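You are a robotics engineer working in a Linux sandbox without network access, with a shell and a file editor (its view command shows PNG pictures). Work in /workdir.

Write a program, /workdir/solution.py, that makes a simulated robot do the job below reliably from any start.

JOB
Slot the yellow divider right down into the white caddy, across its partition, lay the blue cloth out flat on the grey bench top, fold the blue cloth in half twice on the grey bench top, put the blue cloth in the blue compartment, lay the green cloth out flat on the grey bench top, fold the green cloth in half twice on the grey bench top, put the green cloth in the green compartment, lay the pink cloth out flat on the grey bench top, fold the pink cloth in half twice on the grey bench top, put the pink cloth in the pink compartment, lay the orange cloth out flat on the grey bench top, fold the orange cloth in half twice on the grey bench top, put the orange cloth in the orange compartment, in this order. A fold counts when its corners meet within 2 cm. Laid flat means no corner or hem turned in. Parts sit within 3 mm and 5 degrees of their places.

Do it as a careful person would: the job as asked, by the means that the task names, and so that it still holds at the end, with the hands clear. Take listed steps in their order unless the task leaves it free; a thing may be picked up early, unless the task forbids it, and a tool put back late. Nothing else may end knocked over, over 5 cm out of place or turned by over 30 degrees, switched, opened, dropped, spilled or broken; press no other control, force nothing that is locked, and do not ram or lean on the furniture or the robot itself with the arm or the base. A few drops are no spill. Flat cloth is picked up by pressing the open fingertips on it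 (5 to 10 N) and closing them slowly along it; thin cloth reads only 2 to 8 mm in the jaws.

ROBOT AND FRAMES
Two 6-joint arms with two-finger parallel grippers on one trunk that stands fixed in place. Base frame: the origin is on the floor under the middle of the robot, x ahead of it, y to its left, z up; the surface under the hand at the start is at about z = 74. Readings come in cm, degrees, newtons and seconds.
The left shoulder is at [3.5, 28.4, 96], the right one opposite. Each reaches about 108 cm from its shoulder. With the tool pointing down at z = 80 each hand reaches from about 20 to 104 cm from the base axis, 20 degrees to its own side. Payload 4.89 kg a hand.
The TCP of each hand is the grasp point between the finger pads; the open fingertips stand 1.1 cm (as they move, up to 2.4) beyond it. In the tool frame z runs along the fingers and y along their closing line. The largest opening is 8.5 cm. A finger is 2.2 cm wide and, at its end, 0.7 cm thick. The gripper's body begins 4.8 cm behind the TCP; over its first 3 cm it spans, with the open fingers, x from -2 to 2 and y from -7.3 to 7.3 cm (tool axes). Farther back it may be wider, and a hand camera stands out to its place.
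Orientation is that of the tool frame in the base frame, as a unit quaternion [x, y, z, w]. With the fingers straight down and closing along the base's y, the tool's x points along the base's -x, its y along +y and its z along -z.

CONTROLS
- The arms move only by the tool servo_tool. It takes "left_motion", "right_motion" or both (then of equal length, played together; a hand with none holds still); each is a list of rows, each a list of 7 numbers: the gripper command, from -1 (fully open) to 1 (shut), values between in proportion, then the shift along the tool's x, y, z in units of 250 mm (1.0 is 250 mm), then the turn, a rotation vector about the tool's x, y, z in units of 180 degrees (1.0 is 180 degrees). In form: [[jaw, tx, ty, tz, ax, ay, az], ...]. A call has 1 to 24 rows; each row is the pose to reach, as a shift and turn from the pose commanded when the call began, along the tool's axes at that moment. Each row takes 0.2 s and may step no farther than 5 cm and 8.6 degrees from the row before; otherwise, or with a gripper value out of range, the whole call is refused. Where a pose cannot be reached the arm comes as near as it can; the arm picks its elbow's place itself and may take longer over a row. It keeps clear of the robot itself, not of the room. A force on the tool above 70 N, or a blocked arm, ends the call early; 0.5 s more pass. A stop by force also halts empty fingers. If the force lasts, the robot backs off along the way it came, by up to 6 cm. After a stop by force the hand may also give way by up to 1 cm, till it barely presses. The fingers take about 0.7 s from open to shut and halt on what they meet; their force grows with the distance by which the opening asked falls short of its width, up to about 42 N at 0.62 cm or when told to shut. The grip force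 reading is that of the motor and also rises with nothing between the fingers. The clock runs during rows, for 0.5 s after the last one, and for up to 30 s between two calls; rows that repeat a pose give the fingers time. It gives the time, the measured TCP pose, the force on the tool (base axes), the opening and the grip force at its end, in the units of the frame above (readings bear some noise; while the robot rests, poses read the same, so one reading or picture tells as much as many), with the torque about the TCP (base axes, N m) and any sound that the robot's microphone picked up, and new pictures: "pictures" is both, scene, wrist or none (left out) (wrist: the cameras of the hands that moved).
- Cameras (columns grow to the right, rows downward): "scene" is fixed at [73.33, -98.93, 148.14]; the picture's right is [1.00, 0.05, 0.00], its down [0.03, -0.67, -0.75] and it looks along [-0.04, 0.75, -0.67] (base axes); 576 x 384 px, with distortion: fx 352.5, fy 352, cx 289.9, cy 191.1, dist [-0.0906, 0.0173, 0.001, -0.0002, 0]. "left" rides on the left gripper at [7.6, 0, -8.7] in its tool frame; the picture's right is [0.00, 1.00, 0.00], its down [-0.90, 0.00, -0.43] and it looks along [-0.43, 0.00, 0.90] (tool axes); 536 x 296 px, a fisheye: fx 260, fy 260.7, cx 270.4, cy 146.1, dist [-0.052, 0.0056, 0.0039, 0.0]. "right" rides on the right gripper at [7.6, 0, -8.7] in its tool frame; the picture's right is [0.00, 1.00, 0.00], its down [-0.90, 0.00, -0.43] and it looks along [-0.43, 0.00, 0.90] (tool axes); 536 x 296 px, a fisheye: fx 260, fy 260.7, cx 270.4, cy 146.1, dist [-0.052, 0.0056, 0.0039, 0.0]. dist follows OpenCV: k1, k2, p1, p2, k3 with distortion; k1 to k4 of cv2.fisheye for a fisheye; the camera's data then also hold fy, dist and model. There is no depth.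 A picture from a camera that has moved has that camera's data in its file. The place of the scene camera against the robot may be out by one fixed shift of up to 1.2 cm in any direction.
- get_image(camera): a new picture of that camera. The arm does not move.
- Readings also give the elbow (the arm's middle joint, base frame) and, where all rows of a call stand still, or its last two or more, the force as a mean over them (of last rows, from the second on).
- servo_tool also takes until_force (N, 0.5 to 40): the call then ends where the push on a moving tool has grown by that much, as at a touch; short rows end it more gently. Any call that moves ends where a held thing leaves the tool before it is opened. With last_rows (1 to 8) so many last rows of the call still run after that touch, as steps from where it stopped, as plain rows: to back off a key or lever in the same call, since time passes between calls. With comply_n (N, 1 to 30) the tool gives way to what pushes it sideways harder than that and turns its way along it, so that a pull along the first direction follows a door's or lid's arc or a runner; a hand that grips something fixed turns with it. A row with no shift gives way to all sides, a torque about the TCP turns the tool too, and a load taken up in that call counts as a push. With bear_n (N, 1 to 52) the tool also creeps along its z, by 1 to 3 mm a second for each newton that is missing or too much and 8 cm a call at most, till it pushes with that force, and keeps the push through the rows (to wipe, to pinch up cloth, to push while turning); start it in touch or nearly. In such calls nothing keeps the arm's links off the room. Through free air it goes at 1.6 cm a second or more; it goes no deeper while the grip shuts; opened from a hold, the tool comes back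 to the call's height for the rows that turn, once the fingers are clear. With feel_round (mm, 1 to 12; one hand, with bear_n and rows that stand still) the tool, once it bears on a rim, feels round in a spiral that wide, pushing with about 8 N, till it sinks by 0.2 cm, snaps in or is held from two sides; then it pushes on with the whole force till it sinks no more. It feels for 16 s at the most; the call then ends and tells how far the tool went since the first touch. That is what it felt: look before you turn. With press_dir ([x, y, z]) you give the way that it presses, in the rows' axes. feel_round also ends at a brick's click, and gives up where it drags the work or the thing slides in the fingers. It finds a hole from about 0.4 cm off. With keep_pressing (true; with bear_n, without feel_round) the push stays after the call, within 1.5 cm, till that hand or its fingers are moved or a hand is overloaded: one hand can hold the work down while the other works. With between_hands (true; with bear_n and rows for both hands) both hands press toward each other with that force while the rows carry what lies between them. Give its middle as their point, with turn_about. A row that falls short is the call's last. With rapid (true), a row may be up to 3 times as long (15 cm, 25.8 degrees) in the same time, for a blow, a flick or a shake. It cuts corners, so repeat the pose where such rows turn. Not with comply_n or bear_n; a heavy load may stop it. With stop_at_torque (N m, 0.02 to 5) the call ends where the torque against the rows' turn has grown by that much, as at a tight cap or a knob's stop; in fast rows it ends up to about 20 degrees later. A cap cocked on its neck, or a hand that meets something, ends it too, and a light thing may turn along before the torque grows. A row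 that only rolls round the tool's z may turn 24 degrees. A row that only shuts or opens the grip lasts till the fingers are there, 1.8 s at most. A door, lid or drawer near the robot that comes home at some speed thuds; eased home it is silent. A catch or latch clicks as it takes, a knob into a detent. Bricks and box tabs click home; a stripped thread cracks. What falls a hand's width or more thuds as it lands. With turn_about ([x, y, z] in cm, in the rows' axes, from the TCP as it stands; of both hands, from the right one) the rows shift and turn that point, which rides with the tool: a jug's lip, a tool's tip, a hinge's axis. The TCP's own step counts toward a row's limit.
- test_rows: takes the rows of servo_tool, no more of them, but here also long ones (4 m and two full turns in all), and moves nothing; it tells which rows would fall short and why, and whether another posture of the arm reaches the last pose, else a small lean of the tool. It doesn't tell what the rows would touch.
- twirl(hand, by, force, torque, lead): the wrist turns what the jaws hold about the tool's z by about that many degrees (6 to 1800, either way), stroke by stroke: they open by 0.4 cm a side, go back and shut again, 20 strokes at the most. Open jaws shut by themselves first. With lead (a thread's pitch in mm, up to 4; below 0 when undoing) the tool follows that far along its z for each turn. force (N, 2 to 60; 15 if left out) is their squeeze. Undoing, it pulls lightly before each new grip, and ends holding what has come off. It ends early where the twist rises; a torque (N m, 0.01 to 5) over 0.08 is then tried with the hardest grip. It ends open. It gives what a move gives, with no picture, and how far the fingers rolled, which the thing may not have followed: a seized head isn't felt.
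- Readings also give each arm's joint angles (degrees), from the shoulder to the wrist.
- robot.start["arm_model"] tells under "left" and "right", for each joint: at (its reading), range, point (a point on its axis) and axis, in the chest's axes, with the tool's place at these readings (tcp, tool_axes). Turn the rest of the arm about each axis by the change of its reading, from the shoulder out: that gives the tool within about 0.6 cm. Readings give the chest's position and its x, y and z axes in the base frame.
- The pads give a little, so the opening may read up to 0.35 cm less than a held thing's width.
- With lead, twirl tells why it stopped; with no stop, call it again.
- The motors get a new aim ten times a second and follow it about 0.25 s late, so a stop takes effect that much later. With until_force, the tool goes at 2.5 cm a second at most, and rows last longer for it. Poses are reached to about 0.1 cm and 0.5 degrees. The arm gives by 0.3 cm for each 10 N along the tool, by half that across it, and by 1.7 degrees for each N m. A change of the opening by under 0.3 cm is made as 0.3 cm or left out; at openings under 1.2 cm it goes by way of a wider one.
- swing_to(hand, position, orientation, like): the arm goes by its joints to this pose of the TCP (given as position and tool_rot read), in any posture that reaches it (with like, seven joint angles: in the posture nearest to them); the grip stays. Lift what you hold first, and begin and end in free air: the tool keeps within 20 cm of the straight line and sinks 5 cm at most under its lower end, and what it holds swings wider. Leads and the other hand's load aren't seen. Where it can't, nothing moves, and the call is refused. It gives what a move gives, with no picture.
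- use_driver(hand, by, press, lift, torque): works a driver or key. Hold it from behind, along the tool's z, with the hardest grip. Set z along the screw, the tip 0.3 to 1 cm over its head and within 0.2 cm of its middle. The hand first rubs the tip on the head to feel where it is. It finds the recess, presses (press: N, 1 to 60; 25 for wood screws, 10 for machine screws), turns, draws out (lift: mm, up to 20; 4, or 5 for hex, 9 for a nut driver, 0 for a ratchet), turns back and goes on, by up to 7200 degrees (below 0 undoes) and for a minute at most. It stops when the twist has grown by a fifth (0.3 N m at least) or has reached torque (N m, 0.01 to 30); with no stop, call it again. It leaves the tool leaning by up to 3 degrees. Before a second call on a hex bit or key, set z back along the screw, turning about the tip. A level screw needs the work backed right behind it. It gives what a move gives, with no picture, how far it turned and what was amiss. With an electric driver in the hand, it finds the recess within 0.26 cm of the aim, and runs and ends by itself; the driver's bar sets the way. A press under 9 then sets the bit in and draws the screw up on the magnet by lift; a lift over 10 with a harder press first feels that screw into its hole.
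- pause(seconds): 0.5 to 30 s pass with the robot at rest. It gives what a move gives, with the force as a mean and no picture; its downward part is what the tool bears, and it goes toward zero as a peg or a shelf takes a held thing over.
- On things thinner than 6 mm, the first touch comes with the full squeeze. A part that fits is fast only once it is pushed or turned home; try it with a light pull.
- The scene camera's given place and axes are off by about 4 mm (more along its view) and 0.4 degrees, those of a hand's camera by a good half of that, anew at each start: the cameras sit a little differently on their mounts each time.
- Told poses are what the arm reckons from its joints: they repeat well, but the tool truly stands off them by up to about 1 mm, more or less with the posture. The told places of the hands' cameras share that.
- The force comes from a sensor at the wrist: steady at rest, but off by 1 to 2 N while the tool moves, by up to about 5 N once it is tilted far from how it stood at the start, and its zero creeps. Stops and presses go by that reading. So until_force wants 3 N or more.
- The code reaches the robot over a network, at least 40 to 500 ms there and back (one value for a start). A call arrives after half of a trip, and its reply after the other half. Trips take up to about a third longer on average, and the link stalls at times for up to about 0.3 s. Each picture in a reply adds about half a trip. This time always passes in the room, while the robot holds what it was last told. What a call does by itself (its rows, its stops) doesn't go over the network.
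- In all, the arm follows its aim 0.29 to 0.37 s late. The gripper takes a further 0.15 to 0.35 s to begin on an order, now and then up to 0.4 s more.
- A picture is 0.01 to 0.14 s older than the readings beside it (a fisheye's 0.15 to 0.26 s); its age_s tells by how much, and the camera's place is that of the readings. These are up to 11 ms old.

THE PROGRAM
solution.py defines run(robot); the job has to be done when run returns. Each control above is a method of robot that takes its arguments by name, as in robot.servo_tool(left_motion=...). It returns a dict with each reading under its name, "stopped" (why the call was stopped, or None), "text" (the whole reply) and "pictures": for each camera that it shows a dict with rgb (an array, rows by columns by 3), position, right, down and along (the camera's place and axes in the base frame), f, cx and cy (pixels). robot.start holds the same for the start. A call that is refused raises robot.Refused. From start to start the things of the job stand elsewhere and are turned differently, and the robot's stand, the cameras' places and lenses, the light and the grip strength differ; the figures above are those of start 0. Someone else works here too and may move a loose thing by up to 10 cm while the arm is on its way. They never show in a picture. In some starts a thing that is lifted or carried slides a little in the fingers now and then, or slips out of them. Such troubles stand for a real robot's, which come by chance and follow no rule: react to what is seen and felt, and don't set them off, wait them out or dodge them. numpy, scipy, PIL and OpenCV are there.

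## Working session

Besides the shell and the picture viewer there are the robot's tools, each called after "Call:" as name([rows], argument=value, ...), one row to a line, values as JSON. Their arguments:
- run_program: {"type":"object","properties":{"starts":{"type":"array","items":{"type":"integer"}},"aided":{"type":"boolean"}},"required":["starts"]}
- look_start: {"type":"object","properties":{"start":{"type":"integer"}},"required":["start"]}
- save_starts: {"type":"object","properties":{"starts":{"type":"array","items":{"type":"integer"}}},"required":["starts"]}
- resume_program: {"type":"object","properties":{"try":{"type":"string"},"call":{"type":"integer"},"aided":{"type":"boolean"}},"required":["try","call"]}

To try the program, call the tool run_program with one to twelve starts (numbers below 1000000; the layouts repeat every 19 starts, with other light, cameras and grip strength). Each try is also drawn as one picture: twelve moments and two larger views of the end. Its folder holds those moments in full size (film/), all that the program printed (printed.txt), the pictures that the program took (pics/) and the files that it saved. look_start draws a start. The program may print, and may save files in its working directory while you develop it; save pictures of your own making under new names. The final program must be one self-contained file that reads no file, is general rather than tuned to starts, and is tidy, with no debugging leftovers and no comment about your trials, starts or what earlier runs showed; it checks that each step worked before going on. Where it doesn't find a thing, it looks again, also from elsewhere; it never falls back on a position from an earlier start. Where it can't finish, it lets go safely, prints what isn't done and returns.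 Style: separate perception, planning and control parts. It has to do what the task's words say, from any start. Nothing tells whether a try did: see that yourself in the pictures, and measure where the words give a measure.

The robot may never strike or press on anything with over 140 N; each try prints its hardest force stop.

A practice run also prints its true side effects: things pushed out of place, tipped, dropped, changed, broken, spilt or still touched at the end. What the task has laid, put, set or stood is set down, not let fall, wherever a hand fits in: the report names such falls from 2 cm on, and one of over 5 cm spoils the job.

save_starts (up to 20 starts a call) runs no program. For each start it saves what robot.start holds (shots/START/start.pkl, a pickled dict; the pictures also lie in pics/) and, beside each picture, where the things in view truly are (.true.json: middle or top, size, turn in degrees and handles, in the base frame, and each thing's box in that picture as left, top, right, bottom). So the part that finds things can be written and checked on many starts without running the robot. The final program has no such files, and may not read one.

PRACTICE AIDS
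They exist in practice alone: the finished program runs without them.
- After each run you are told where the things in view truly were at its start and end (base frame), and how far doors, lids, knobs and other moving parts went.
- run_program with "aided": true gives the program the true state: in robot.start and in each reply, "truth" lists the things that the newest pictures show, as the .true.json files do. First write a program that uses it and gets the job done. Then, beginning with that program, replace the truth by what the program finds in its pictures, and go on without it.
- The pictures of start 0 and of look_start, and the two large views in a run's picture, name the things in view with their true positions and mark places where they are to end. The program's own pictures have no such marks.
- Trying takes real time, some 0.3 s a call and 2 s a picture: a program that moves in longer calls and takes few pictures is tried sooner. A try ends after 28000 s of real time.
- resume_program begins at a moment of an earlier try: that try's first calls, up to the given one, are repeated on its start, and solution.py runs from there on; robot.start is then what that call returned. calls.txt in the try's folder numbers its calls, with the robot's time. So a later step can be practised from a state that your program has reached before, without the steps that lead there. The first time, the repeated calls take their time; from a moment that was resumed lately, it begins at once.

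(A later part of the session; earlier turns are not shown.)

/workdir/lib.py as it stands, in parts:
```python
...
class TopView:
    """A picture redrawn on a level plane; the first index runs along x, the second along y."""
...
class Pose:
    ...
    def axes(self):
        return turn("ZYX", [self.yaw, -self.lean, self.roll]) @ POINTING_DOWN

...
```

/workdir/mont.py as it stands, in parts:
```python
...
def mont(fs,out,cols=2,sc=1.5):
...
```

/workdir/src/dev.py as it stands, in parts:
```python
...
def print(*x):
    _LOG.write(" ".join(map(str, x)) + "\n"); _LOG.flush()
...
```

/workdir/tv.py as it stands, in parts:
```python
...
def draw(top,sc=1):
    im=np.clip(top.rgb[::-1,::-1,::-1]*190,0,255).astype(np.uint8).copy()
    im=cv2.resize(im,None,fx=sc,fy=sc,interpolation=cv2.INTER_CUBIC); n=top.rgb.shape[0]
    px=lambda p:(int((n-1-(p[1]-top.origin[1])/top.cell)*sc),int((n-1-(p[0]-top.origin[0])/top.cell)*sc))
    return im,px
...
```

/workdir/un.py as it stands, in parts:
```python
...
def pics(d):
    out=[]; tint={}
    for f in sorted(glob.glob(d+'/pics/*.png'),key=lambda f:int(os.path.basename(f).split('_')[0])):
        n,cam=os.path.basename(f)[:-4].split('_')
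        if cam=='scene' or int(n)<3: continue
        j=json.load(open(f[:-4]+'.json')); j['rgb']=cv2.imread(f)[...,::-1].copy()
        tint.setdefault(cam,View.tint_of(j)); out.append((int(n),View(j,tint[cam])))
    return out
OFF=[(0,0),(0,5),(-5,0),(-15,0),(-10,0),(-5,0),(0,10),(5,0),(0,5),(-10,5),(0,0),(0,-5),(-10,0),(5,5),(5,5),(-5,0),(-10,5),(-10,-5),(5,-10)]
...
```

Call:
run_program(starts=[291,292,293,294,295,296])

```text
start 291: the program ran to its end; ended at 1258 s after 454 calls; force stops 0; side effects: none; picture: runs/061_start291/film.png
truly, at the start (base frame, cm): yellow divider middle [64.0, -11.0, 77.2], turned -90.0 degrees; blue cloth middle [54.8, 30.2, 75.8], its own corners [[59.8, 31.9, 74.1], [52.1, 34.3, 74.1], [45.1, 21.2, 74.3], [65.0, 24.9, 74.1]], 36% lying open; grey bench top top [70.0, -2.7, 74.0], turned -90.0 degrees; blue compartment top [55.6, -23.6, 74.4], turned -90.0 degrees; green cloth middle [74.6, 41.8, 75.8], its own corners [[77.4, 41.0, 74.1], [74.8, 34.7, 75.9], [80.1, 39.5, 77.0], [76.5, 53.4, 74.1]], 23% lying open; green compartment top [55.6, -40.4, 74.4], turned -90.0 degrees; pink cloth middle [87.3, 23.2, 75.5], its own corners [[83.5, 29.7, 74.1], [82.3, 21.4, 74.1], [92.1, 11.0, 74.1], [97.1, 23.5, 74.5]], 30% lying open; pink compartment top [72.4, -23.6, 74.4], turned -90.0 degrees; orange cloth middle [86.2, -2.5, 75.5], its own corners [[84.2, 6.5, 74.1], [90.4, -1.4, 74.1], [91.0, -12.7, 74.5], [74.4, 0.4, 74.1]], 38% lying open; orange compartment top [72.4, -40.4, 74.4], turned -90.0 degrees; white cloth caddy middle [64.0, -32.0, 76.0], turned -90.0 degrees; divider stand middle [64.0, -11.0, 75.1], turned -90.0 degrees
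truly, at the end (base frame, cm): yellow divider middle [64.2, -31.9, 77.0], turned -90.0 degrees; blue cloth middle [56.0, -23.1, 75.1], its own corners [[49.2, -18.0, 75.0], [49.3, -18.3, 74.8], [49.2, -17.9, 74.5], [49.8, -17.9, 75.1]], 25% lying open; grey bench top top [70.0, -2.7, 74.0], turned -90.0 degrees; blue compartment top [55.8, -23.4, 74.4], turned -90.0 degrees; green cloth middle [55.8, -40.1, 75.1], its own corners [[50.5, -46.8, 75.0], [50.6, -46.7, 74.8], [50.2, -46.8, 74.5], [50.5, -46.2, 75.2]], 25% lying open; green compartment top [55.7, -40.2, 74.4], turned -90.0 degrees; pink cloth middle [72.1, -22.6, 74.8], its own corners [[66.0, -16.8, 74.8], [66.2, -17.0, 75.0], [66.0, -16.3, 74.5], [66.1, -16.6, 74.7]], 26% lying open; pink compartment top [72.6, -23.5, 74.4], turned -90.0 degrees; orange cloth middle [72.6, -40.1, 75.1], its own corners [[67.1, -46.8, 75.1], [67.4, -46.4, 74.7], [67.1, -46.7, 74.5], [67.0, -46.1, 75.3]], 25% lying open; orange compartment top [72.5, -40.3, 74.4], turned -90.0 degrees; white cloth caddy middle [64.1, -31.8, 76.0], turned -90.0 degrees
The green cloth needs another go: the fingers hold nothing.
The pink cloth needs another go: the fingers hold nothing.
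The job is done.

start 292: the program ran to its end; ended at 1141 s after 436 calls; force stops 0; side effects: none; picture: runs/061_start292/film.png
truly, at the start (base frame, cm): yellow divider middle [69.0, -21.0, 77.2], turned -90.0 degrees; blue cloth middle [59.8, 20.2, 75.8], its own corners [[64.8, 21.9, 74.1], [57.1, 24.3, 74.1], [50.1, 11.2, 74.3], [70.0, 14.9, 74.1]], 36% lying open; grey bench top top [75.0, -12.7, 74.0], turned -90.0 degrees; blue compartment top [60.6, -33.6, 74.4], turned -90.0 degrees; green cloth middle [78.9, 31.6, 75.9], its own corners [[82.5, 31.7, 74.1], [79.4, 25.6, 77.6], [84.2, 27.3, 76.5], [82.5, 41.9, 74.1]], 23% lying open; green compartment top [60.6, -50.4, 74.4], turned -90.0 degrees; pink cloth middle [89.5, 9.6, 75.3], its own corners [[85.5, 15.8, 74.3], [85.7, 7.3, 74.1], [94.9, -1.4, 74.1], [100.4, 7.4, 74.3]], 29% lying open; pink compartment top [77.4, -33.6, 74.4], turned -90.0 degrees; orange cloth middle [91.2, -12.5, 75.5], its own corners [[89.2, -3.5, 74.1], [95.4, -11.4, 74.1], [96.0, -22.7, 74.5], [79.4, -9.6, 74.1]], 38% lying open; orange compartment top [77.4, -50.4, 74.4], turned -90.0 degrees; divider stand middle [69.0, -21.0, 75.1], turned -90.0 degrees; white cloth caddy middle [69.0, -42.0, 76.0], turned -90.0 degrees
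truly, at the end (base frame, cm): yellow divider middle [69.1, -41.9, 77.0], turned -90.0 degrees; blue cloth middle [60.8, -33.1, 74.8], its own corners [[54.4, -27.4, 75.1], [54.6, -27.3, 75.0], [54.4, -27.1, 74.5], [54.9, -27.2, 75.3]], 27% lying open; grey bench top top [75.0, -12.7, 74.0], turned -90.0 degrees; blue compartment top [60.7, -33.4, 74.4], turned -90.0 degrees; green cloth middle [60.1, -50.4, 74.8], its own corners [[54.7, -56.2, 75.2], [54.6, -56.5, 74.9], [53.7, -56.5, 74.8], [53.3, -56.2, 74.5]], 27% lying open; green compartment top [60.6, -50.2, 74.4], turned -90.0 degrees; pink cloth middle [78.0, -33.4, 75.1], its own corners [[71.7, -28.0, 74.9], [72.2, -28.0, 75.0], [71.3, -27.5, 74.5], [71.7, -27.7, 74.7]], 25% lying open; pink compartment top [77.5, -33.6, 74.4], turned -90.0 degrees; orange cloth middle [77.2, -50.8, 74.8], its own corners [[70.6, -56.5, 74.9], [70.4, -56.4, 74.8], [71.3, -56.3, 75.6], [71.2, -56.5, 75.0]], 27% lying open; orange compartment top [77.4, -50.4, 74.4], turned -90.0 degrees; white cloth caddy middle [69.1, -41.9, 76.0], turned -90.0 degrees
The pink cloth needs another go: the fingers hold nothing.
The pink cloth needs another go: the fingers hold nothing.
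The job is done.

start 293: the program ran to its end; ended at 3387 s after 1330 calls; force stops 0; side effects: cloth pink on the floor; cloth orange on the floor; picture: runs/061_start293/film.png
truly, at the start (base frame, cm): yellow divider middle [64.0, -16.0, 77.2], turned -90.0 degrees; blue cloth middle [54.8, 25.2, 75.8], its own corners [[59.8, 26.9, 74.1], [52.1, 29.3, 74.1], [45.1, 16.2, 74.3], [65.0, 19.9, 74.1]], 36% lying open; grey bench top top [70.0, -7.7, 74.0], turned -90.0 degrees; blue compartment top [55.6, -28.6, 74.4], turned -90.0 degrees; green cloth middle [80.2, 33.5, 75.7], its own corners [[83.4, 33.5, 74.1], [79.5, 27.1, 74.4], [86.2, 29.6, 76.4], [86.4, 42.1, 74.1]], 23% lying open; green compartment top [55.6, -45.4, 74.4], turned -90.0 degrees; pink cloth middle [84.8, 13.3, 75.5], its own corners [[80.5, 20.4, 74.1], [79.2, 12.7, 74.1], [91.3, 2.4, 74.2], [93.4, 7.7, 75.2]], 25% lying open; pink compartment top [72.4, -28.6, 74.4], turned -90.0 degrees; orange cloth middle [86.2, -7.5, 75.5], its own corners [[84.2, 1.4, 74.1], [90.4, -6.4, 74.1], [91.0, -17.7, 74.5], [74.4, -4.6, 74.1]], 38% lying open; orange compartment top [72.4, -45.4, 74.4], turned -90.0 degrees; divider stand middle [64.0, -16.0, 75.1], turned -90.0 degrees; white cloth caddy middle [64.0, -37.0, 76.0], turned -90.0 degrees
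truly, at the end (base frame, cm): yellow divider middle [64.2, -36.9, 77.0], turned -90.0 degrees; blue cloth middle [55.6, -28.3, 74.8], its own corners [[49.5, -22.6, 75.2], [49.9, -22.7, 75.3], [49.5, -21.7, 74.7], [49.7, -22.1, 75.0]], 26% lying open; grey bench top top [70.0, -7.7, 74.0], turned -90.0 degrees; blue compartment top [55.8, -28.4, 74.4], turned -90.0 degrees; green cloth middle [55.7, -45.0, 75.0], its own corners [[50.1, -51.4, 75.0], [49.9, -50.8, 75.2], [50.0, -51.7, 74.6], [50.3, -51.4, 74.8]], 26% lying open; green compartment top [55.6, -45.2, 74.4], turned -90.0 degrees; pink cloth middle [62.6, 88.1, 1.8], its own corners [[51.1, 91.0, 0.3], [54.1, 76.7, 0.1], [70.2, 90.2, 1.4], [69.5, 102.2, 0.6]], 52% lying open; pink compartment top [72.6, -28.6, 74.4], turned -90.0 degrees; orange cloth middle [63.4, 94.7, 0.9], its own corners [[71.0, 87.7, 3.4], [58.7, 96.7, 0.1], [53.7, 107.4, 0.3], [58.9, 89.0, 0.1]], 35% lying open; orange compartment top [72.4, -45.4, 74.4], turned -90.0 degrees; white cloth caddy middle [64.1, -36.9, 76.0], turned -90.0 degrees
oth needs another go: the fingers hold nothing.
The pink cloth needs another go: the fingers hold nothing.
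The pink cloth needs another go: the fingers hold nothing.
The pink cloth needs another go: the fingers hold nothing.
The pink cloth needs another go: the fingers hold nothing.
The pink cloth needs another go: the fingers hold nothing.
The pink cloth needs another go: the fingers hold nothing.
The pink cloth needs another go: the fingers hold nothing.
The pink cloth needs another go: the fingers hold nothing.
The pink cloth needs another go: the fingers hold nothing.
The pink cloth needs another go: the fingers hold nothing.
The pink cloth needs another go: the fingers hold nothing.
The pink cloth needs another go: the fingers hold nothing.
The pink cloth needs another go: the fingers hold nothing.
The pink cloth needs another go: the fingers hold nothing.
The pink cloth needs another go: the fingers hold nothing.
The pink cloth needs another go: the fingers hold nothing.
The pink cloth needs another go: the fingers hold nothing.
The pink cloth needs another go: the fingers hold nothing.
The pink cloth needs another go: the fingers hold nothing.
The pink cloth needs another go: the fingers hold nothing.
The pink cloth needs another go: the fingers hold nothing.
The pink cloth needs another go: the fingers hold nothing.
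The pink cloth needs another go: the fingers hold nothing.
The pink cloth needs another go: the fingers hold nothing.
The pink cloth needs another go: the fingers hold nothing.
The pink cloth needs another go: the fingers hold nothing.
The pink cloth needs another go: the fingers hold nothing.
The pink cloth needs another go: the fingers hold nothing.
The pink cloth needs another go: the fingers hold nothing.
The pink cloth needs another go: the fingers hold nothing.
The pink cloth needs another go: the fingers hold nothing.
The pink cloth needs another go: the fingers hold nothing.
The pink cloth needs another go: it would not lie flat.
The pink cloth needs another go: it would not lie flat.
The pink cloth needs another go: it would not lie flat.
The pink cloth needs another go: it would not lie flat.
The pink cloth needs another go: it would not lie flat.
The pink cloth needs another go: it would not lie flat.
The pink cloth needs another go: it would not lie flat.
Giving up: the pink cloth went wrong time after time.
Not done: laying out, folding and putting away the pink cloth; laying out, folding and putting away the orange cloth.

start 294: the program ran to its end; ended at 1277 s after 509 calls; force stops 0; side effects: none; picture: runs/061_start294/film.png
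truly, at the start (base frame, cm): yellow divider middle [54.0, -16.0, 77.2], turned -90.0 degrees; blue cloth middle [44.8, 25.2, 75.8], its own corners [[49.8, 26.9, 74.1], [42.1, 29.3, 74.1], [35.1, 16.2, 74.3], [55.0, 19.9, 74.1]], 36% lying open; grey bench top top [60.0, -7.7, 74.0], turned -90.0 degrees; blue compartment top [45.6, -28.6, 74.4], turned -90.0 degrees; green cloth middle [63.8, 36.5, 75.6], its own corners [[67.5, 36.3, 74.1], [65.3, 29.6, 74.3], [69.4, 35.0, 77.9], [67.6, 46.0, 74.1]], 23% lying open; green compartment top [45.6, -45.4, 74.4], turned -90.0 degrees; pink cloth middle [76.7, 16.8, 75.6], its own corners [[73.0, 23.8, 74.1], [71.7, 15.9, 74.1], [82.7, 5.8, 74.1], [85.5, 11.7, 75.4]], 24% lying open; pink compartment top [62.4, -28.6, 74.4], turned -90.0 degrees; orange cloth middle [76.2, -7.5, 75.5], its own corners [[74.2, 1.5, 74.1], [80.4, -6.4, 74.1], [81.0, -17.7, 74.5], [64.4, -4.6, 74.1]], 38% lying open; orange compartment top [62.4, -45.4, 74.4], turned -90.0 degrees; white cloth caddy middle [54.0, -37.0, 76.0], turned -90.0 degrees; divider stand middle [54.0, -16.0, 75.1], turned -90.0 degrees
truly, at the end (base frame, cm): yellow divider middle [54.2, -36.9, 77.0], turned -90.0 degrees; blue cloth middle [45.8, -28.4, 75.0], its own corners [[51.6, -22.2, 75.1], [51.1, -21.8, 75.0], [51.4, -21.8, 74.5], [51.7, -22.8, 75.3]], 25% lying open; grey bench top top [60.0, -7.7, 74.0], turned -90.0 degrees; blue compartment top [45.7, -28.4, 74.4], turned -90.0 degrees; green cloth middle [45.6, -44.8, 75.0], its own corners [[40.3, -51.6, 74.5], [40.5, -51.7, 74.6], [40.2, -51.8, 74.8], [40.2, -50.7, 75.1]], 25% lying open; green compartment top [45.6, -45.2, 74.4], turned -90.0 degrees; pink cloth middle [62.9, -28.6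, 74.9], its own corners [[56.5, -22.9, 75.5], [57.2, -22.6, 75.4], [56.7, -22.3, 74.5], [57.5, -22.7, 75.6]], 26% lying open; pink compartment top [62.5, -28.6, 74.4], turned -90.0 degrees; orange cloth middle [62.6, -46.1, 74.8], its own corners [[56.4, -53.1, 74.6], [57.0, -51.5, 74.6], [57.0, -51.3, 74.5], [56.5, -52.4, 74.9]], 27% lying open; orange compartment top [62.4, -45.4, 74.4], turned -90.0 degrees; white cloth caddy middle [54.1, -36.9, 76.0], turned -90.0 degrees
The blue cloth needs another go: stopped in row 18 (left hand): the held thing left the tool; the commanded pose is now the measured one.
The green cloth needs another go: the fingers hold nothing.
The green cloth needs another go: the fingers hold nothing.
The green cloth needs another go: the fingers hold nothing.
The pink cloth needs another go: the fingers hold nothing.
The job is done.

start 295: the program ran to its end; ended at 1703 s after 621 calls; force stops 0; side effects: none; picture: runs/061_start295/film.png
truly, at the start (base frame, cm): yellow divider middle [64.0, -21.0, 77.2], turned -90.0 degrees; blue cloth middle [54.7, 20.2, 75.8], its own corners [[59.8, 21.9, 74.1], [52.1, 24.4, 74.1], [45.1, 11.2, 74.3], [65.0, 14.9, 74.1]], 36% lying open; grey bench top top [70.0, -12.7, 74.0], turned -90.0 degrees; blue compartment top [55.6, -33.6, 74.4], turned -90.0 degrees; green cloth middle [80.4, 28.5, 75.5], its own corners [[83.7, 26.9, 74.1], [77.7, 21.7, 74.1], [86.9, 29.9, 74.4], [88.0, 37.0, 74.1]], 26% lying open; green compartment top [55.6, -50.4, 74.4], turned -90.0 degrees; pink cloth middle [84.5, 9.3, 75.8], its own corners [[80.9, 16.1, 74.1], [80.7, 7.9, 74.1], [92.4, -1.5, 74.1], [79.7, 10.8, 77.8]], 26% lying open; pink compartment top [72.4, -33.6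, 74.4], turned -90.0 degrees; orange cloth middle [86.2, -12.5, 75.5], its own corners [[84.2, -3.4, 74.1], [90.4, -11.4, 74.1], [91.0, -22.7, 74.5], [74.4, -9.6, 74.1]], 38% lying open; orange compartment top [72.4, -50.4, 74.4], turned -90.0 degrees; white cloth caddy middle [64.0, -42.0, 76.0], turned -90.0 degrees; divider stand middle [64.0, -21.0, 75.1], turned -90.0 degrees
truly, at the end (base frame, cm): yellow divider middle [64.2, -42.1, 77.0], turned -90.0 degrees; blue cloth middle [56.3, -33.8, 75.1], its own corners [[49.3, -28.9, 75.1], [49.7, -28.6, 75.0], [49.4, -28.4, 74.9], [49.9, -28.6, 75.2]], 25% lying open; grey bench top top [70.0, -12.7, 74.0], turned -90.0 degrees; blue compartment top [55.8, -33.6, 74.4], turned -90.0 degrees; green cloth middle [55.6, -50.5, 74.9], its own corners [[49.8, -56.6, 74.8], [49.7, -55.9, 75.0], [49.3, -56.7, 74.5], [49.5, -56.6, 74.7]], 26% lying open; green compartment top [55.7, -50.4, 74.4], turned -90.0 degrees; pink cloth middle [72.3, -33.0, 74.8], its own corners [[66.2, -27.1, 74.8], [66.2, -26.6, 74.5], [66.3, -27.7, 75.4], [65.8, -27.8, 74.8]], 27% lying open; pink compartment top [72.6, -33.7, 74.4], turned -90.0 degrees; orange cloth middle [72.3, -50.8, 74.8], its own corners [[66.5, -57.3, 74.5], [67.5, -55.1, 75.1], [66.3, -56.7, 74.9], [66.5, -57.0, 74.6]], 26% lying open; orange compartment top [72.5, -50.5, 74.4], turned -90.0 degrees; white cloth caddy middle [64.2, -42.1, 76.0], turned -90.0 degrees
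The green cloth needs another go: the fingers hold nothing.
The pink cloth needs another go: the fingers hold nothing.
A corner of the orange cloth stays creased.
The job is done.

start 296: the program ran to its end; ended at 1321 s after 511 calls; force stops 0; side effects: none; picture: runs/061_start296/film.png
truly, at the start (base frame, cm): yellow divider middle [64.0, -26.0, 77.2], turned -90.0 degrees; blue cloth middle [54.8, 15.2, 75.8], its own corners [[59.8, 16.9, 74.1], [52.1, 19.3, 74.1], [45.1, 6.2, 74.3], [65.0, 9.9, 74.1]], 36% lying open; grey bench top top [70.0, -17.7, 74.0], turned -90.0 degrees; blue compartment top [55.6, -38.6, 74.4], turned -90.0 degrees; green cloth middle [74.5, 26.6, 75.8], its own corners [[77.3, 26.2, 74.1], [75.4, 19.3, 74.4], [79.8, 23.7, 78.0], [75.1, 38.8, 74.1]], 23% lying open; green compartment top [55.6, -55.4, 74.4], turned -90.0 degrees; pink cloth middle [85.3, 7.6, 75.2], its own corners [[81.3, 13.9, 74.1], [80.4, 6.9, 74.1], [90.2, -4.0, 74.1], [94.1, 2.6, 75.3]], 25% lying open; pink compartment top [72.4, -38.6, 74.4], turned -90.0 degrees; orange cloth middle [86.2, -17.5, 75.5], its own corners [[84.2, -8.5, 74.1], [90.4, -16.4, 74.1], [91.0, -27.7, 74.5], [74.4, -14.6, 74.1]], 38% lying open; orange compartment top [72.4, -55.4, 74.4], turned -90.0 degrees; white cloth caddy middle [64.0, -47.0, 76.0], turned -90.0 degrees; divider stand middle [64.0, -26.0, 75.1], turned -90.0 degrees
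truly, at the end (base frame, cm): yellow divider middle [64.1, -46.9, 77.0], turned -90.0 degrees; blue cloth middle [56.0, -38.8, 75.1], its own corners [[49.1, -34.1, 75.1], [48.9, -34.1, 74.9], [48.7, -33.6, 74.7], [49.7, -34.1, 75.4]], 25% lying open; grey bench top top [70.0, -17.7, 74.0], turned -90.0 degrees; blue compartment top [55.7, -38.5, 74.4], turned -90.0 degrees; green cloth middle [55.8, -55.1, 74.9], its own corners [[49.3, -61.6, 74.9], [49.8, -61.5, 75.0], [50.2, -60.8, 75.3], [50.1, -60.3, 75.6]], 27% lying open; green compartment top [55.6, -55.3, 74.4], turned -90.0 degrees; pink cloth middle [72.8, -38.7, 75.0], its own corners [[66.2, -33.7, 74.9], [66.7, -33.7, 75.0], [65.8, -33.1, 74.5], [66.0, -33.5, 74.7]], 25% lying open; pink compartment top [72.5, -38.6, 74.4], turned -90.0 degrees; orange cloth middle [72.6, -55.0, 74.9], its own corners [[67.2, -60.2, 76.5], [65.6, -60.8, 74.5], [65.8, -61.3, 75.0], [66.9, -60.4, 75.4]], 27% lying open; orange compartment top [72.4, -55.4, 74.4], turned -90.0 degrees; white cloth caddy middle [64.1, -46.9, 76.0], turned -90.0 degrees; divider stand middle [64.0, -26.2, 75.1], turned -90.0 degrees
The green cloth needs another go: the corners of the first fold don't meet.
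The green cloth needs another go: the fingers hold nothing.
The job is done.
```

```bash
cd /workdir && cp solution.py old/solution_061.py && mkdir -p old/src_061 && cp src/p*.py old/src_061/ && ls runs | tail -6
```

```text
061_start291
061_start292
061_start293
061_start294
061_start295
061_start296
```

```bash
cd /workdir && cat runs/061_start293/printed.txt | uniq -c | cut -c1-200; ls runs/061_start293 runs/061_start293/pics | head -30; ls runs/061_start293/pics | wc -l; head -5 runs/061_start293/calls.txt | cut -c1-300; cat un.py
```

```text
      1 The blue cloth needs another go: stopped in row 19 (right hand): the held thing left the tool; the commanded pose is now the measured one.
      1 The green cloth needs another go: the fingers hold nothing.
      1 The pink cloth needs another go: the fingers hold nothing.
      1 The pink cloth needs another go: the fingers would not get hold of its hem.
      1 The pink cloth needs another go: the corners of the first fold don't meet.
     36 The pink cloth needs another go: the fingers hold nothing.
      7 The pink cloth needs another go: it would not lie flat.
      1 Giving up: the pink cloth went wrong time after time.
      1 Not done: laying out, folding and putting away the pink cloth; laying out, folding and putting away the orange cloth.
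runs/061_start293:
calls.txt
film
film.png
pics
printed.txt
solution.py

runs/061_start293/pics:
000_left.json
000_left.png
000_right.json
000_right.png
000_scene.json
000_scene.png
001_scene.json
001_scene.png
003_right.json
003_right.png
006_right.json
006_right.png
008_right.json
008_right.png
011_right.json
011_right.png
013_right.json
013_right.png
020_right.json
020_right.png
025_right.json
476
1 0.1 s get_image
2 3.5 s servo_tool
3 3.7 s get_image
4 8.0 s servo_tool
5 8.2 s get_image
"""un.py RUN start+letter ... : every picture of that cloth in an unaided try (those that are centred on it), with measures"""
import sys,json,os,re
from tv import *
def pics(d):
    out=[]; tint={}
    for f in sorted(glob.glob(d+'/pics/*.png'),key=lambda f:int(os.path.basename(f).split('_')[0])):
        n,cam=os.path.basename(f)[:-4].split('_')
        if cam=='scene' or int(n)<3: continue
        j=json.load(open(f[:-4]+'.json')); j['rgb']=cv2.imread(f)[...,::-1].copy()
        tint.setdefault(cam,View.tint_of(j)); out.append((int(n),View(j,tint[cam])))
    return out
OFF=[(0,0),(0,5),(-5,0),(-15,0),(-10,0),(-5,0),(0,10),(5,0),(0,5),(-10,5),(0,0),(0,-5),(-10,0),(5,5),(5,5),(-5,0),(-10,5),(-10,-5),(5,-10)]
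def story(run,s):
    cad=Placed(at_height(np.array([64,-42])+OFF[s%19],74.37),0); ig=rectangle(cad.position,0,36,36); k=0; out=[]; seen=False
    for n,v in pics(f'runs/{run}_start{s}'):
        h=v.position[2]-73.92
        if n<45 or v.axes[2,2]>-0.95: continue
        if depth_inside(ig,v.position)>0:
            if abs(h-30)<1:
                cl=min(CLOTHS,key=lambda c:norm(cad.to_base([*LABELS[c],0])[:2]-v.position[:2])); m=cad.to_base([*LABELS[cl],.3])
                out.append((cl,n,'ST',v,find_cloth(v,cl,m[2],m),stowing_error(v,cad,cl)))
            continue
        z=74.62 if h<31 else 74.32 if abs(h-42)<0.7 else 74.07
        cs=[(cl,find_cloth(v,cl,z,v.position[:2],ig)) for cl in CLOTHS]; cs=[x for x in cs if x[1]]
        if not cs: continue
        cl,c=min(cs,key=lambda x:norm(x[1].middle-v.position[:2]))
        if h<31: out.append((cl,n,'F2',v,c,c.second_fold_error(unit([1,-1]))))
        elif abs(h-42)<0.7: out.append((cl,n,'F1',v,c,c.first_fold_error(direction(0))))
        elif abs(h-38)<0.7 and out and out[-1][2] in('F1','F2','ov'): out.append((cl,n,'ov',v,c,0))
        else: out.append((cl,n,'u' if c.is_nearly_flat() else 'o',v,c,c.unevenness() if c.is_nearly_flat() else c.opened))
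    return out
def tile_of(s,n,k,v,c,e,size=100):
    h=16 if c.opened>0.37 or k=='o' else 9; z=dict(ST=74.9,F2=74.62,F1=74.3,ov=74.4).get(k,74.1)
    top=TopView(v,z,c.middle,h,h/size); im,px=draw(top)
    g=cv2.cvtColor(im,cv2.COLOR_BGR2GRAY).astype(float); m=np.median(g[size-30:size+30,size-30:size+30]); im=np.uint8(np.clip(im+1.5*(g-m)[...,None]+25,0,255)).copy()
    cv2.putText(im,f"{s}#{n} {k} {e:.2f}",(2,11),0,0.42,(0,0,255),1); return im
if __name__=='__main__':
    T=[]; last=int(os.environ.get('N',7))
    for a in sys.argv[2:]:
        s=int(re.match(r'\d+',a)[0]); S=story(sys.argv[1],s)
        for l in a.lstrip('0123456789') or 'bgpo':
            R=[r for r in S if r[0][0]==l]; print(s,l,*[f'{r[2]}{r[5]:.2f}' if r[2]!='ov' else '>' for r in R])
            R=R[-last:]; T+=[tile_of(s,*r[1:]) for r in R]+[np.zeros((201,201,3),np.uint8)]*(last-len(R))
    mont(T,'v/a.png',min(last,7),1)
```

View /workdir/runs/061_start293/film.png

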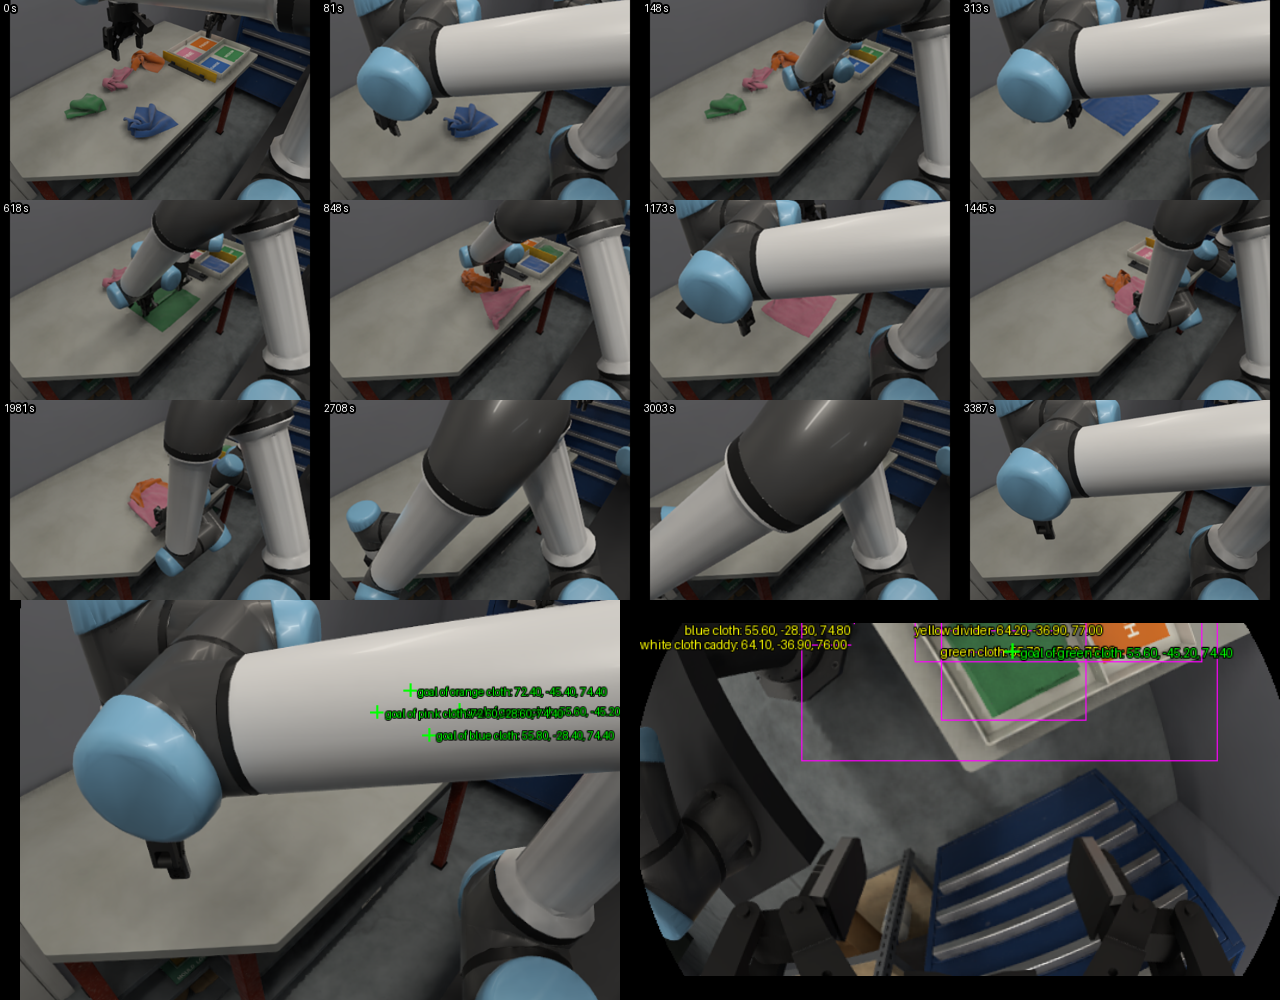

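```bash
cd /workdir && cat > st2.py <<'E'
"""st2.py RUN start from to [step]: fixed top views of the work area"""
from un import *
import sys
run,s,a,b=sys.argv[1],*map(int,sys.argv[2:5]); step=int(sys.argv[5]) if len(sys.argv)>5 else 1
T=[]
P=[(n,v) for n,v in pics(f'runs/{run}_start{s}') if a<=n<=b and v.axes[2,2]<-0.95 and v.position[2]>100]
for n,v in P[::step]:
    top=TopView(v,74.1,np.array([66+OFF[s%19][0],10]),36,0.36); im,px=draw(top)
    cv2.putText(im,f"#{n} {v.position[0]:.0f},{v.position[1]:.0f},{v.position[2]-74:.0f}",(2,11),0,0.42,(0,0,255),1); T.append(im)
print(len(P)); mont(T,'v/a.png',8,1)
E
python3 st2.py 061 293 290 900
```

```text
68
```

View /workdir/v/a.png

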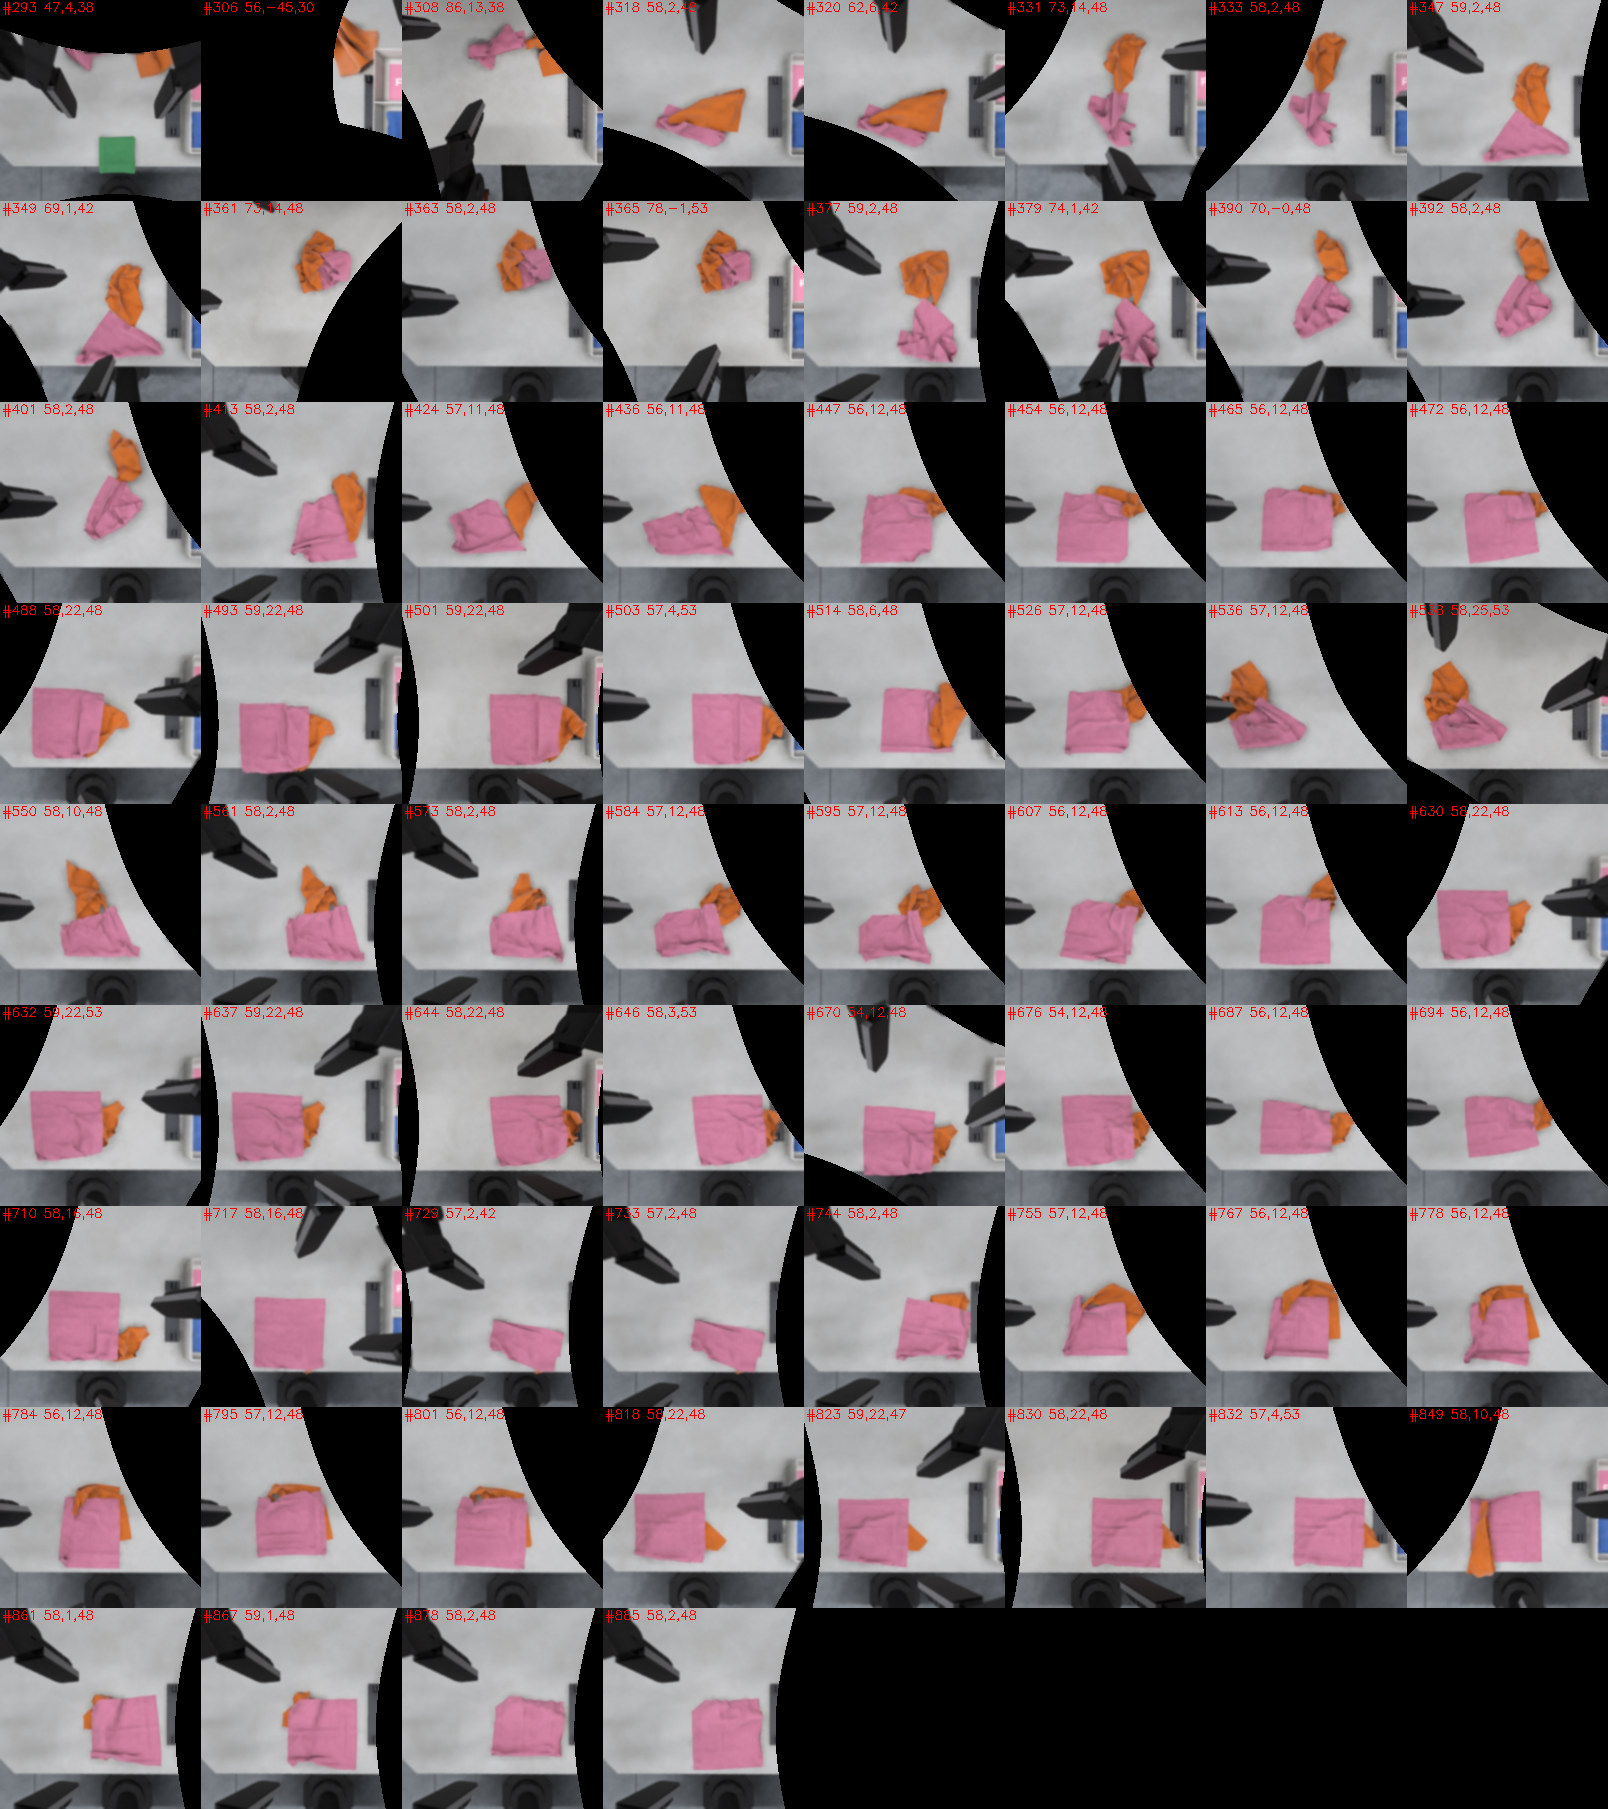

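```bash
cd /workdir && python3 st2.py 061 293 886 1060; cp v/a.png v/b.png; cat > /tmp/a.py <<'E'
from un import *
P=dict(pics('runs/061_start293'))
T=[]
for n,c in ((308,(86,4)),(318,(58,5)),(320,(58,5)),(331,(70,5)),(347,(66,3)),(377,(66,3))):
    top=TopView(P[n],74.3,np.array(c),20,0.08); im,px=draw(top); T.append(im)
mont(T,'v/a.png',3,1)
E
PYTHONPATH=.:$PYTHONPATH python3 /tmp/a.py; sed -n 306,322p runs/061_start293/calls.txt
```

```text
45
306 857.7 s servo_tool
307 860.2 s servo_tool
308 865.1 s servo_tool
309 867.2 s servo_tool
310 868.5 s servo_tool
311 871.7 s servo_tool
312 871.9 s get_image
313 876.4 s servo_tool
314 876.6 s get_image
315 881.1 s servo_tool
316 881.3 s get_image
317 881.9 s test_rows
318 886.6 s servo_tool
319 894.7 s servo_tool
320 896.6 s servo_tool
321 901.3 s servo_tool
322 904.7 s servo_tool
```

View /workdir/v/a.png

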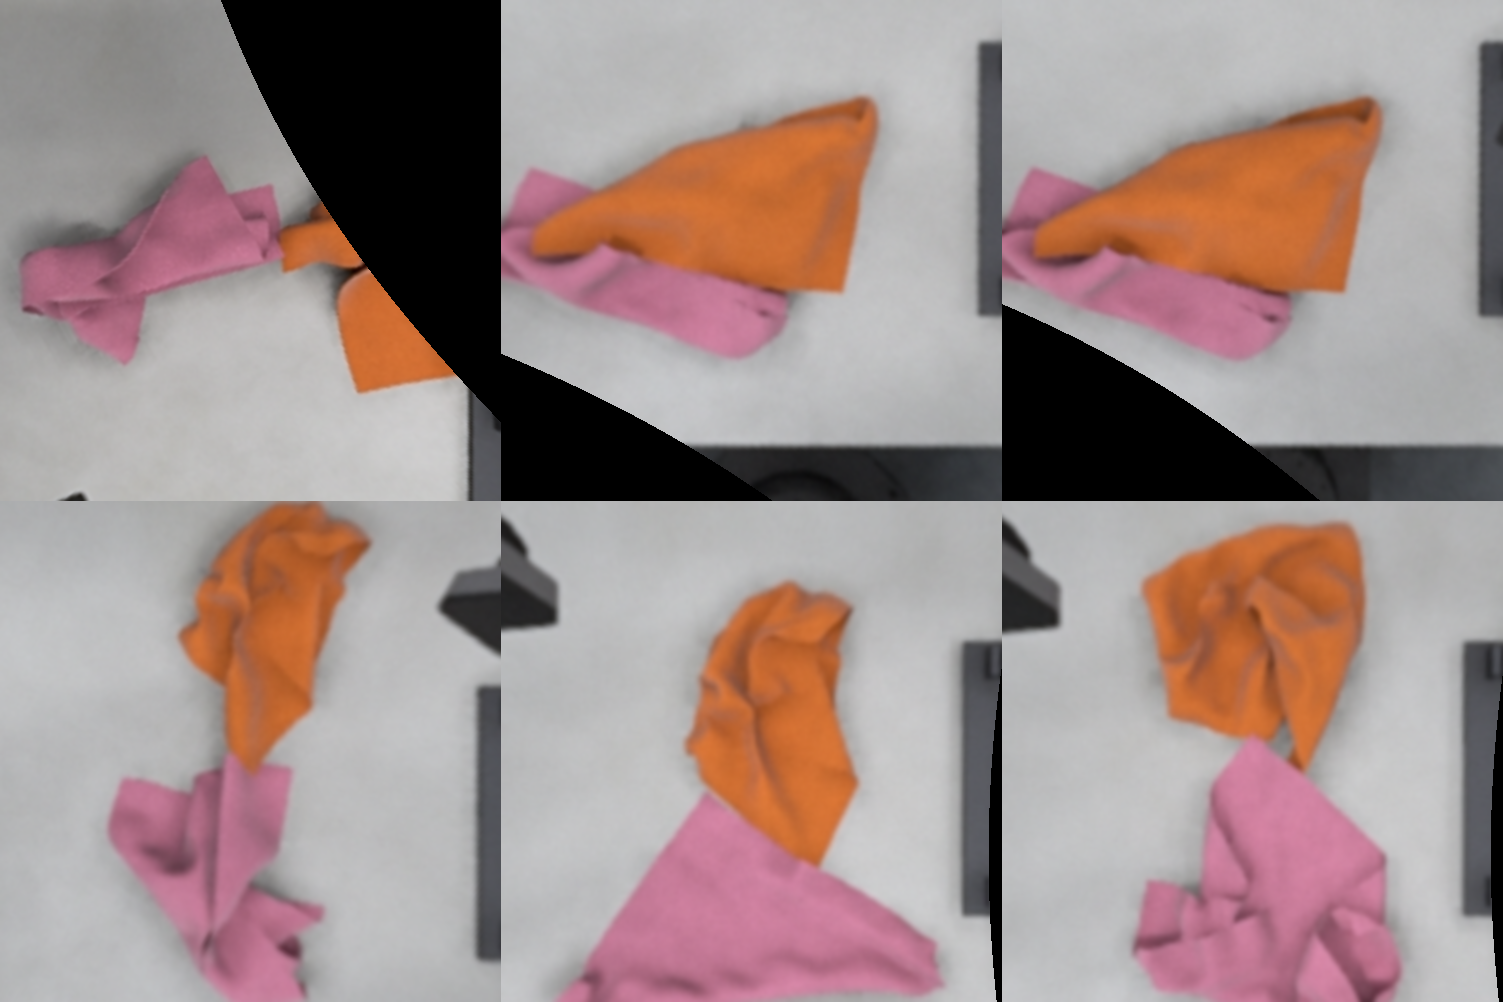

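View /workdir/v/b.png

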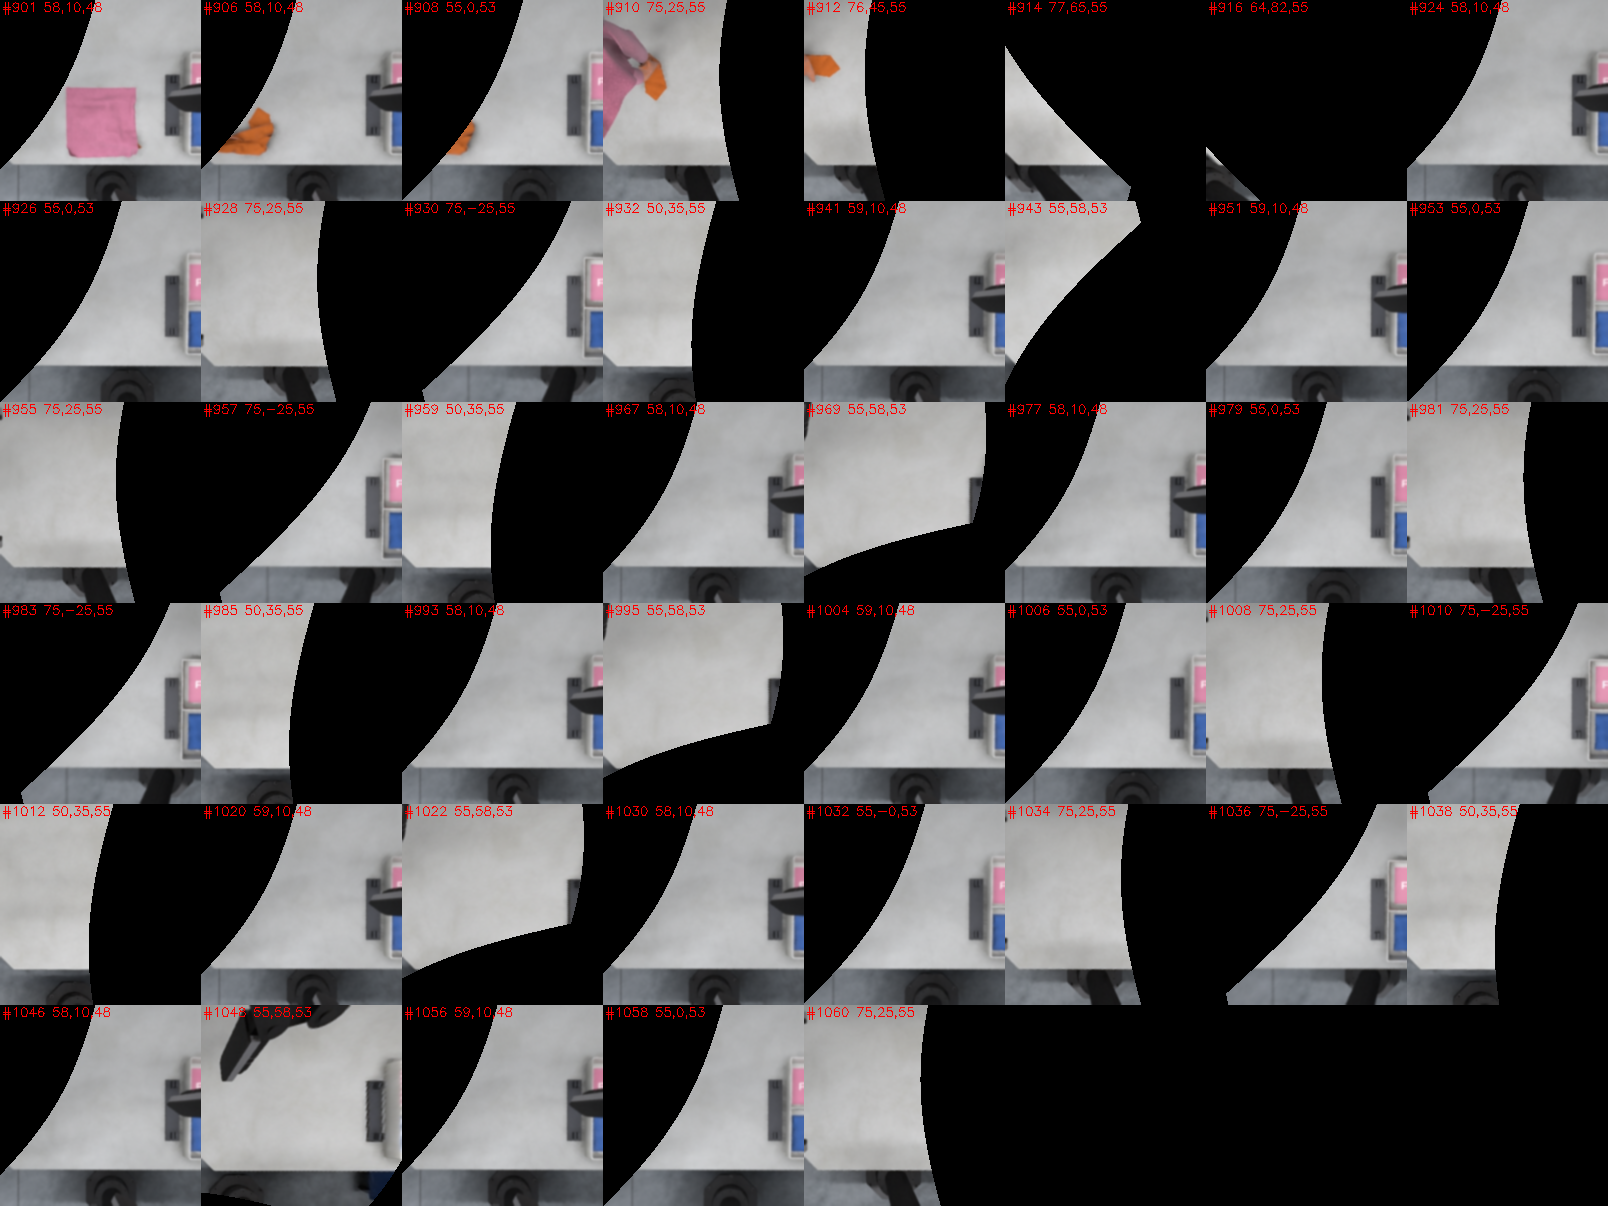

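```bash
cd /workdir && cat > /tmp/a.py <<'E'
from un import *
d='runs/061_start293/pics/'
T=[cv2.imread(glob.glob(d+f'{n}_*.png')[0]) for n in (901,906,908,910,912,914,916,924,943)]
mont(T,'v/b.png',3,1)
E
PYTHONPATH=.:$PYTHONPATH python3 /tmp/a.py; N=14 python3 un.py 061 294o 295o 296o
```

```text
294 o o0.38 o0.37 u0.48 u-0.15 u0.12 u0.19 F1-0.61 > F2-0.62 > > ST-0.90
295 o o0.38 o0.48 o0.48 o0.52 o0.55 u14.80 u14.74 u14.97 u0.77 u5.47 u0.75 u0.63 u0.38 u0.45 u2.74 u0.45 u4.75 u0.41 u0.45 u0.35 u2.87 u0.44 u0.53 u3.96 u0.46 F1-0.44 > F2-0.75 > ST-1.11
296 o o0.38 o0.48 o0.48 u7.98 u-0.13 u-0.25 F1-0.18 > F2-0.73 > ST-0.94
```

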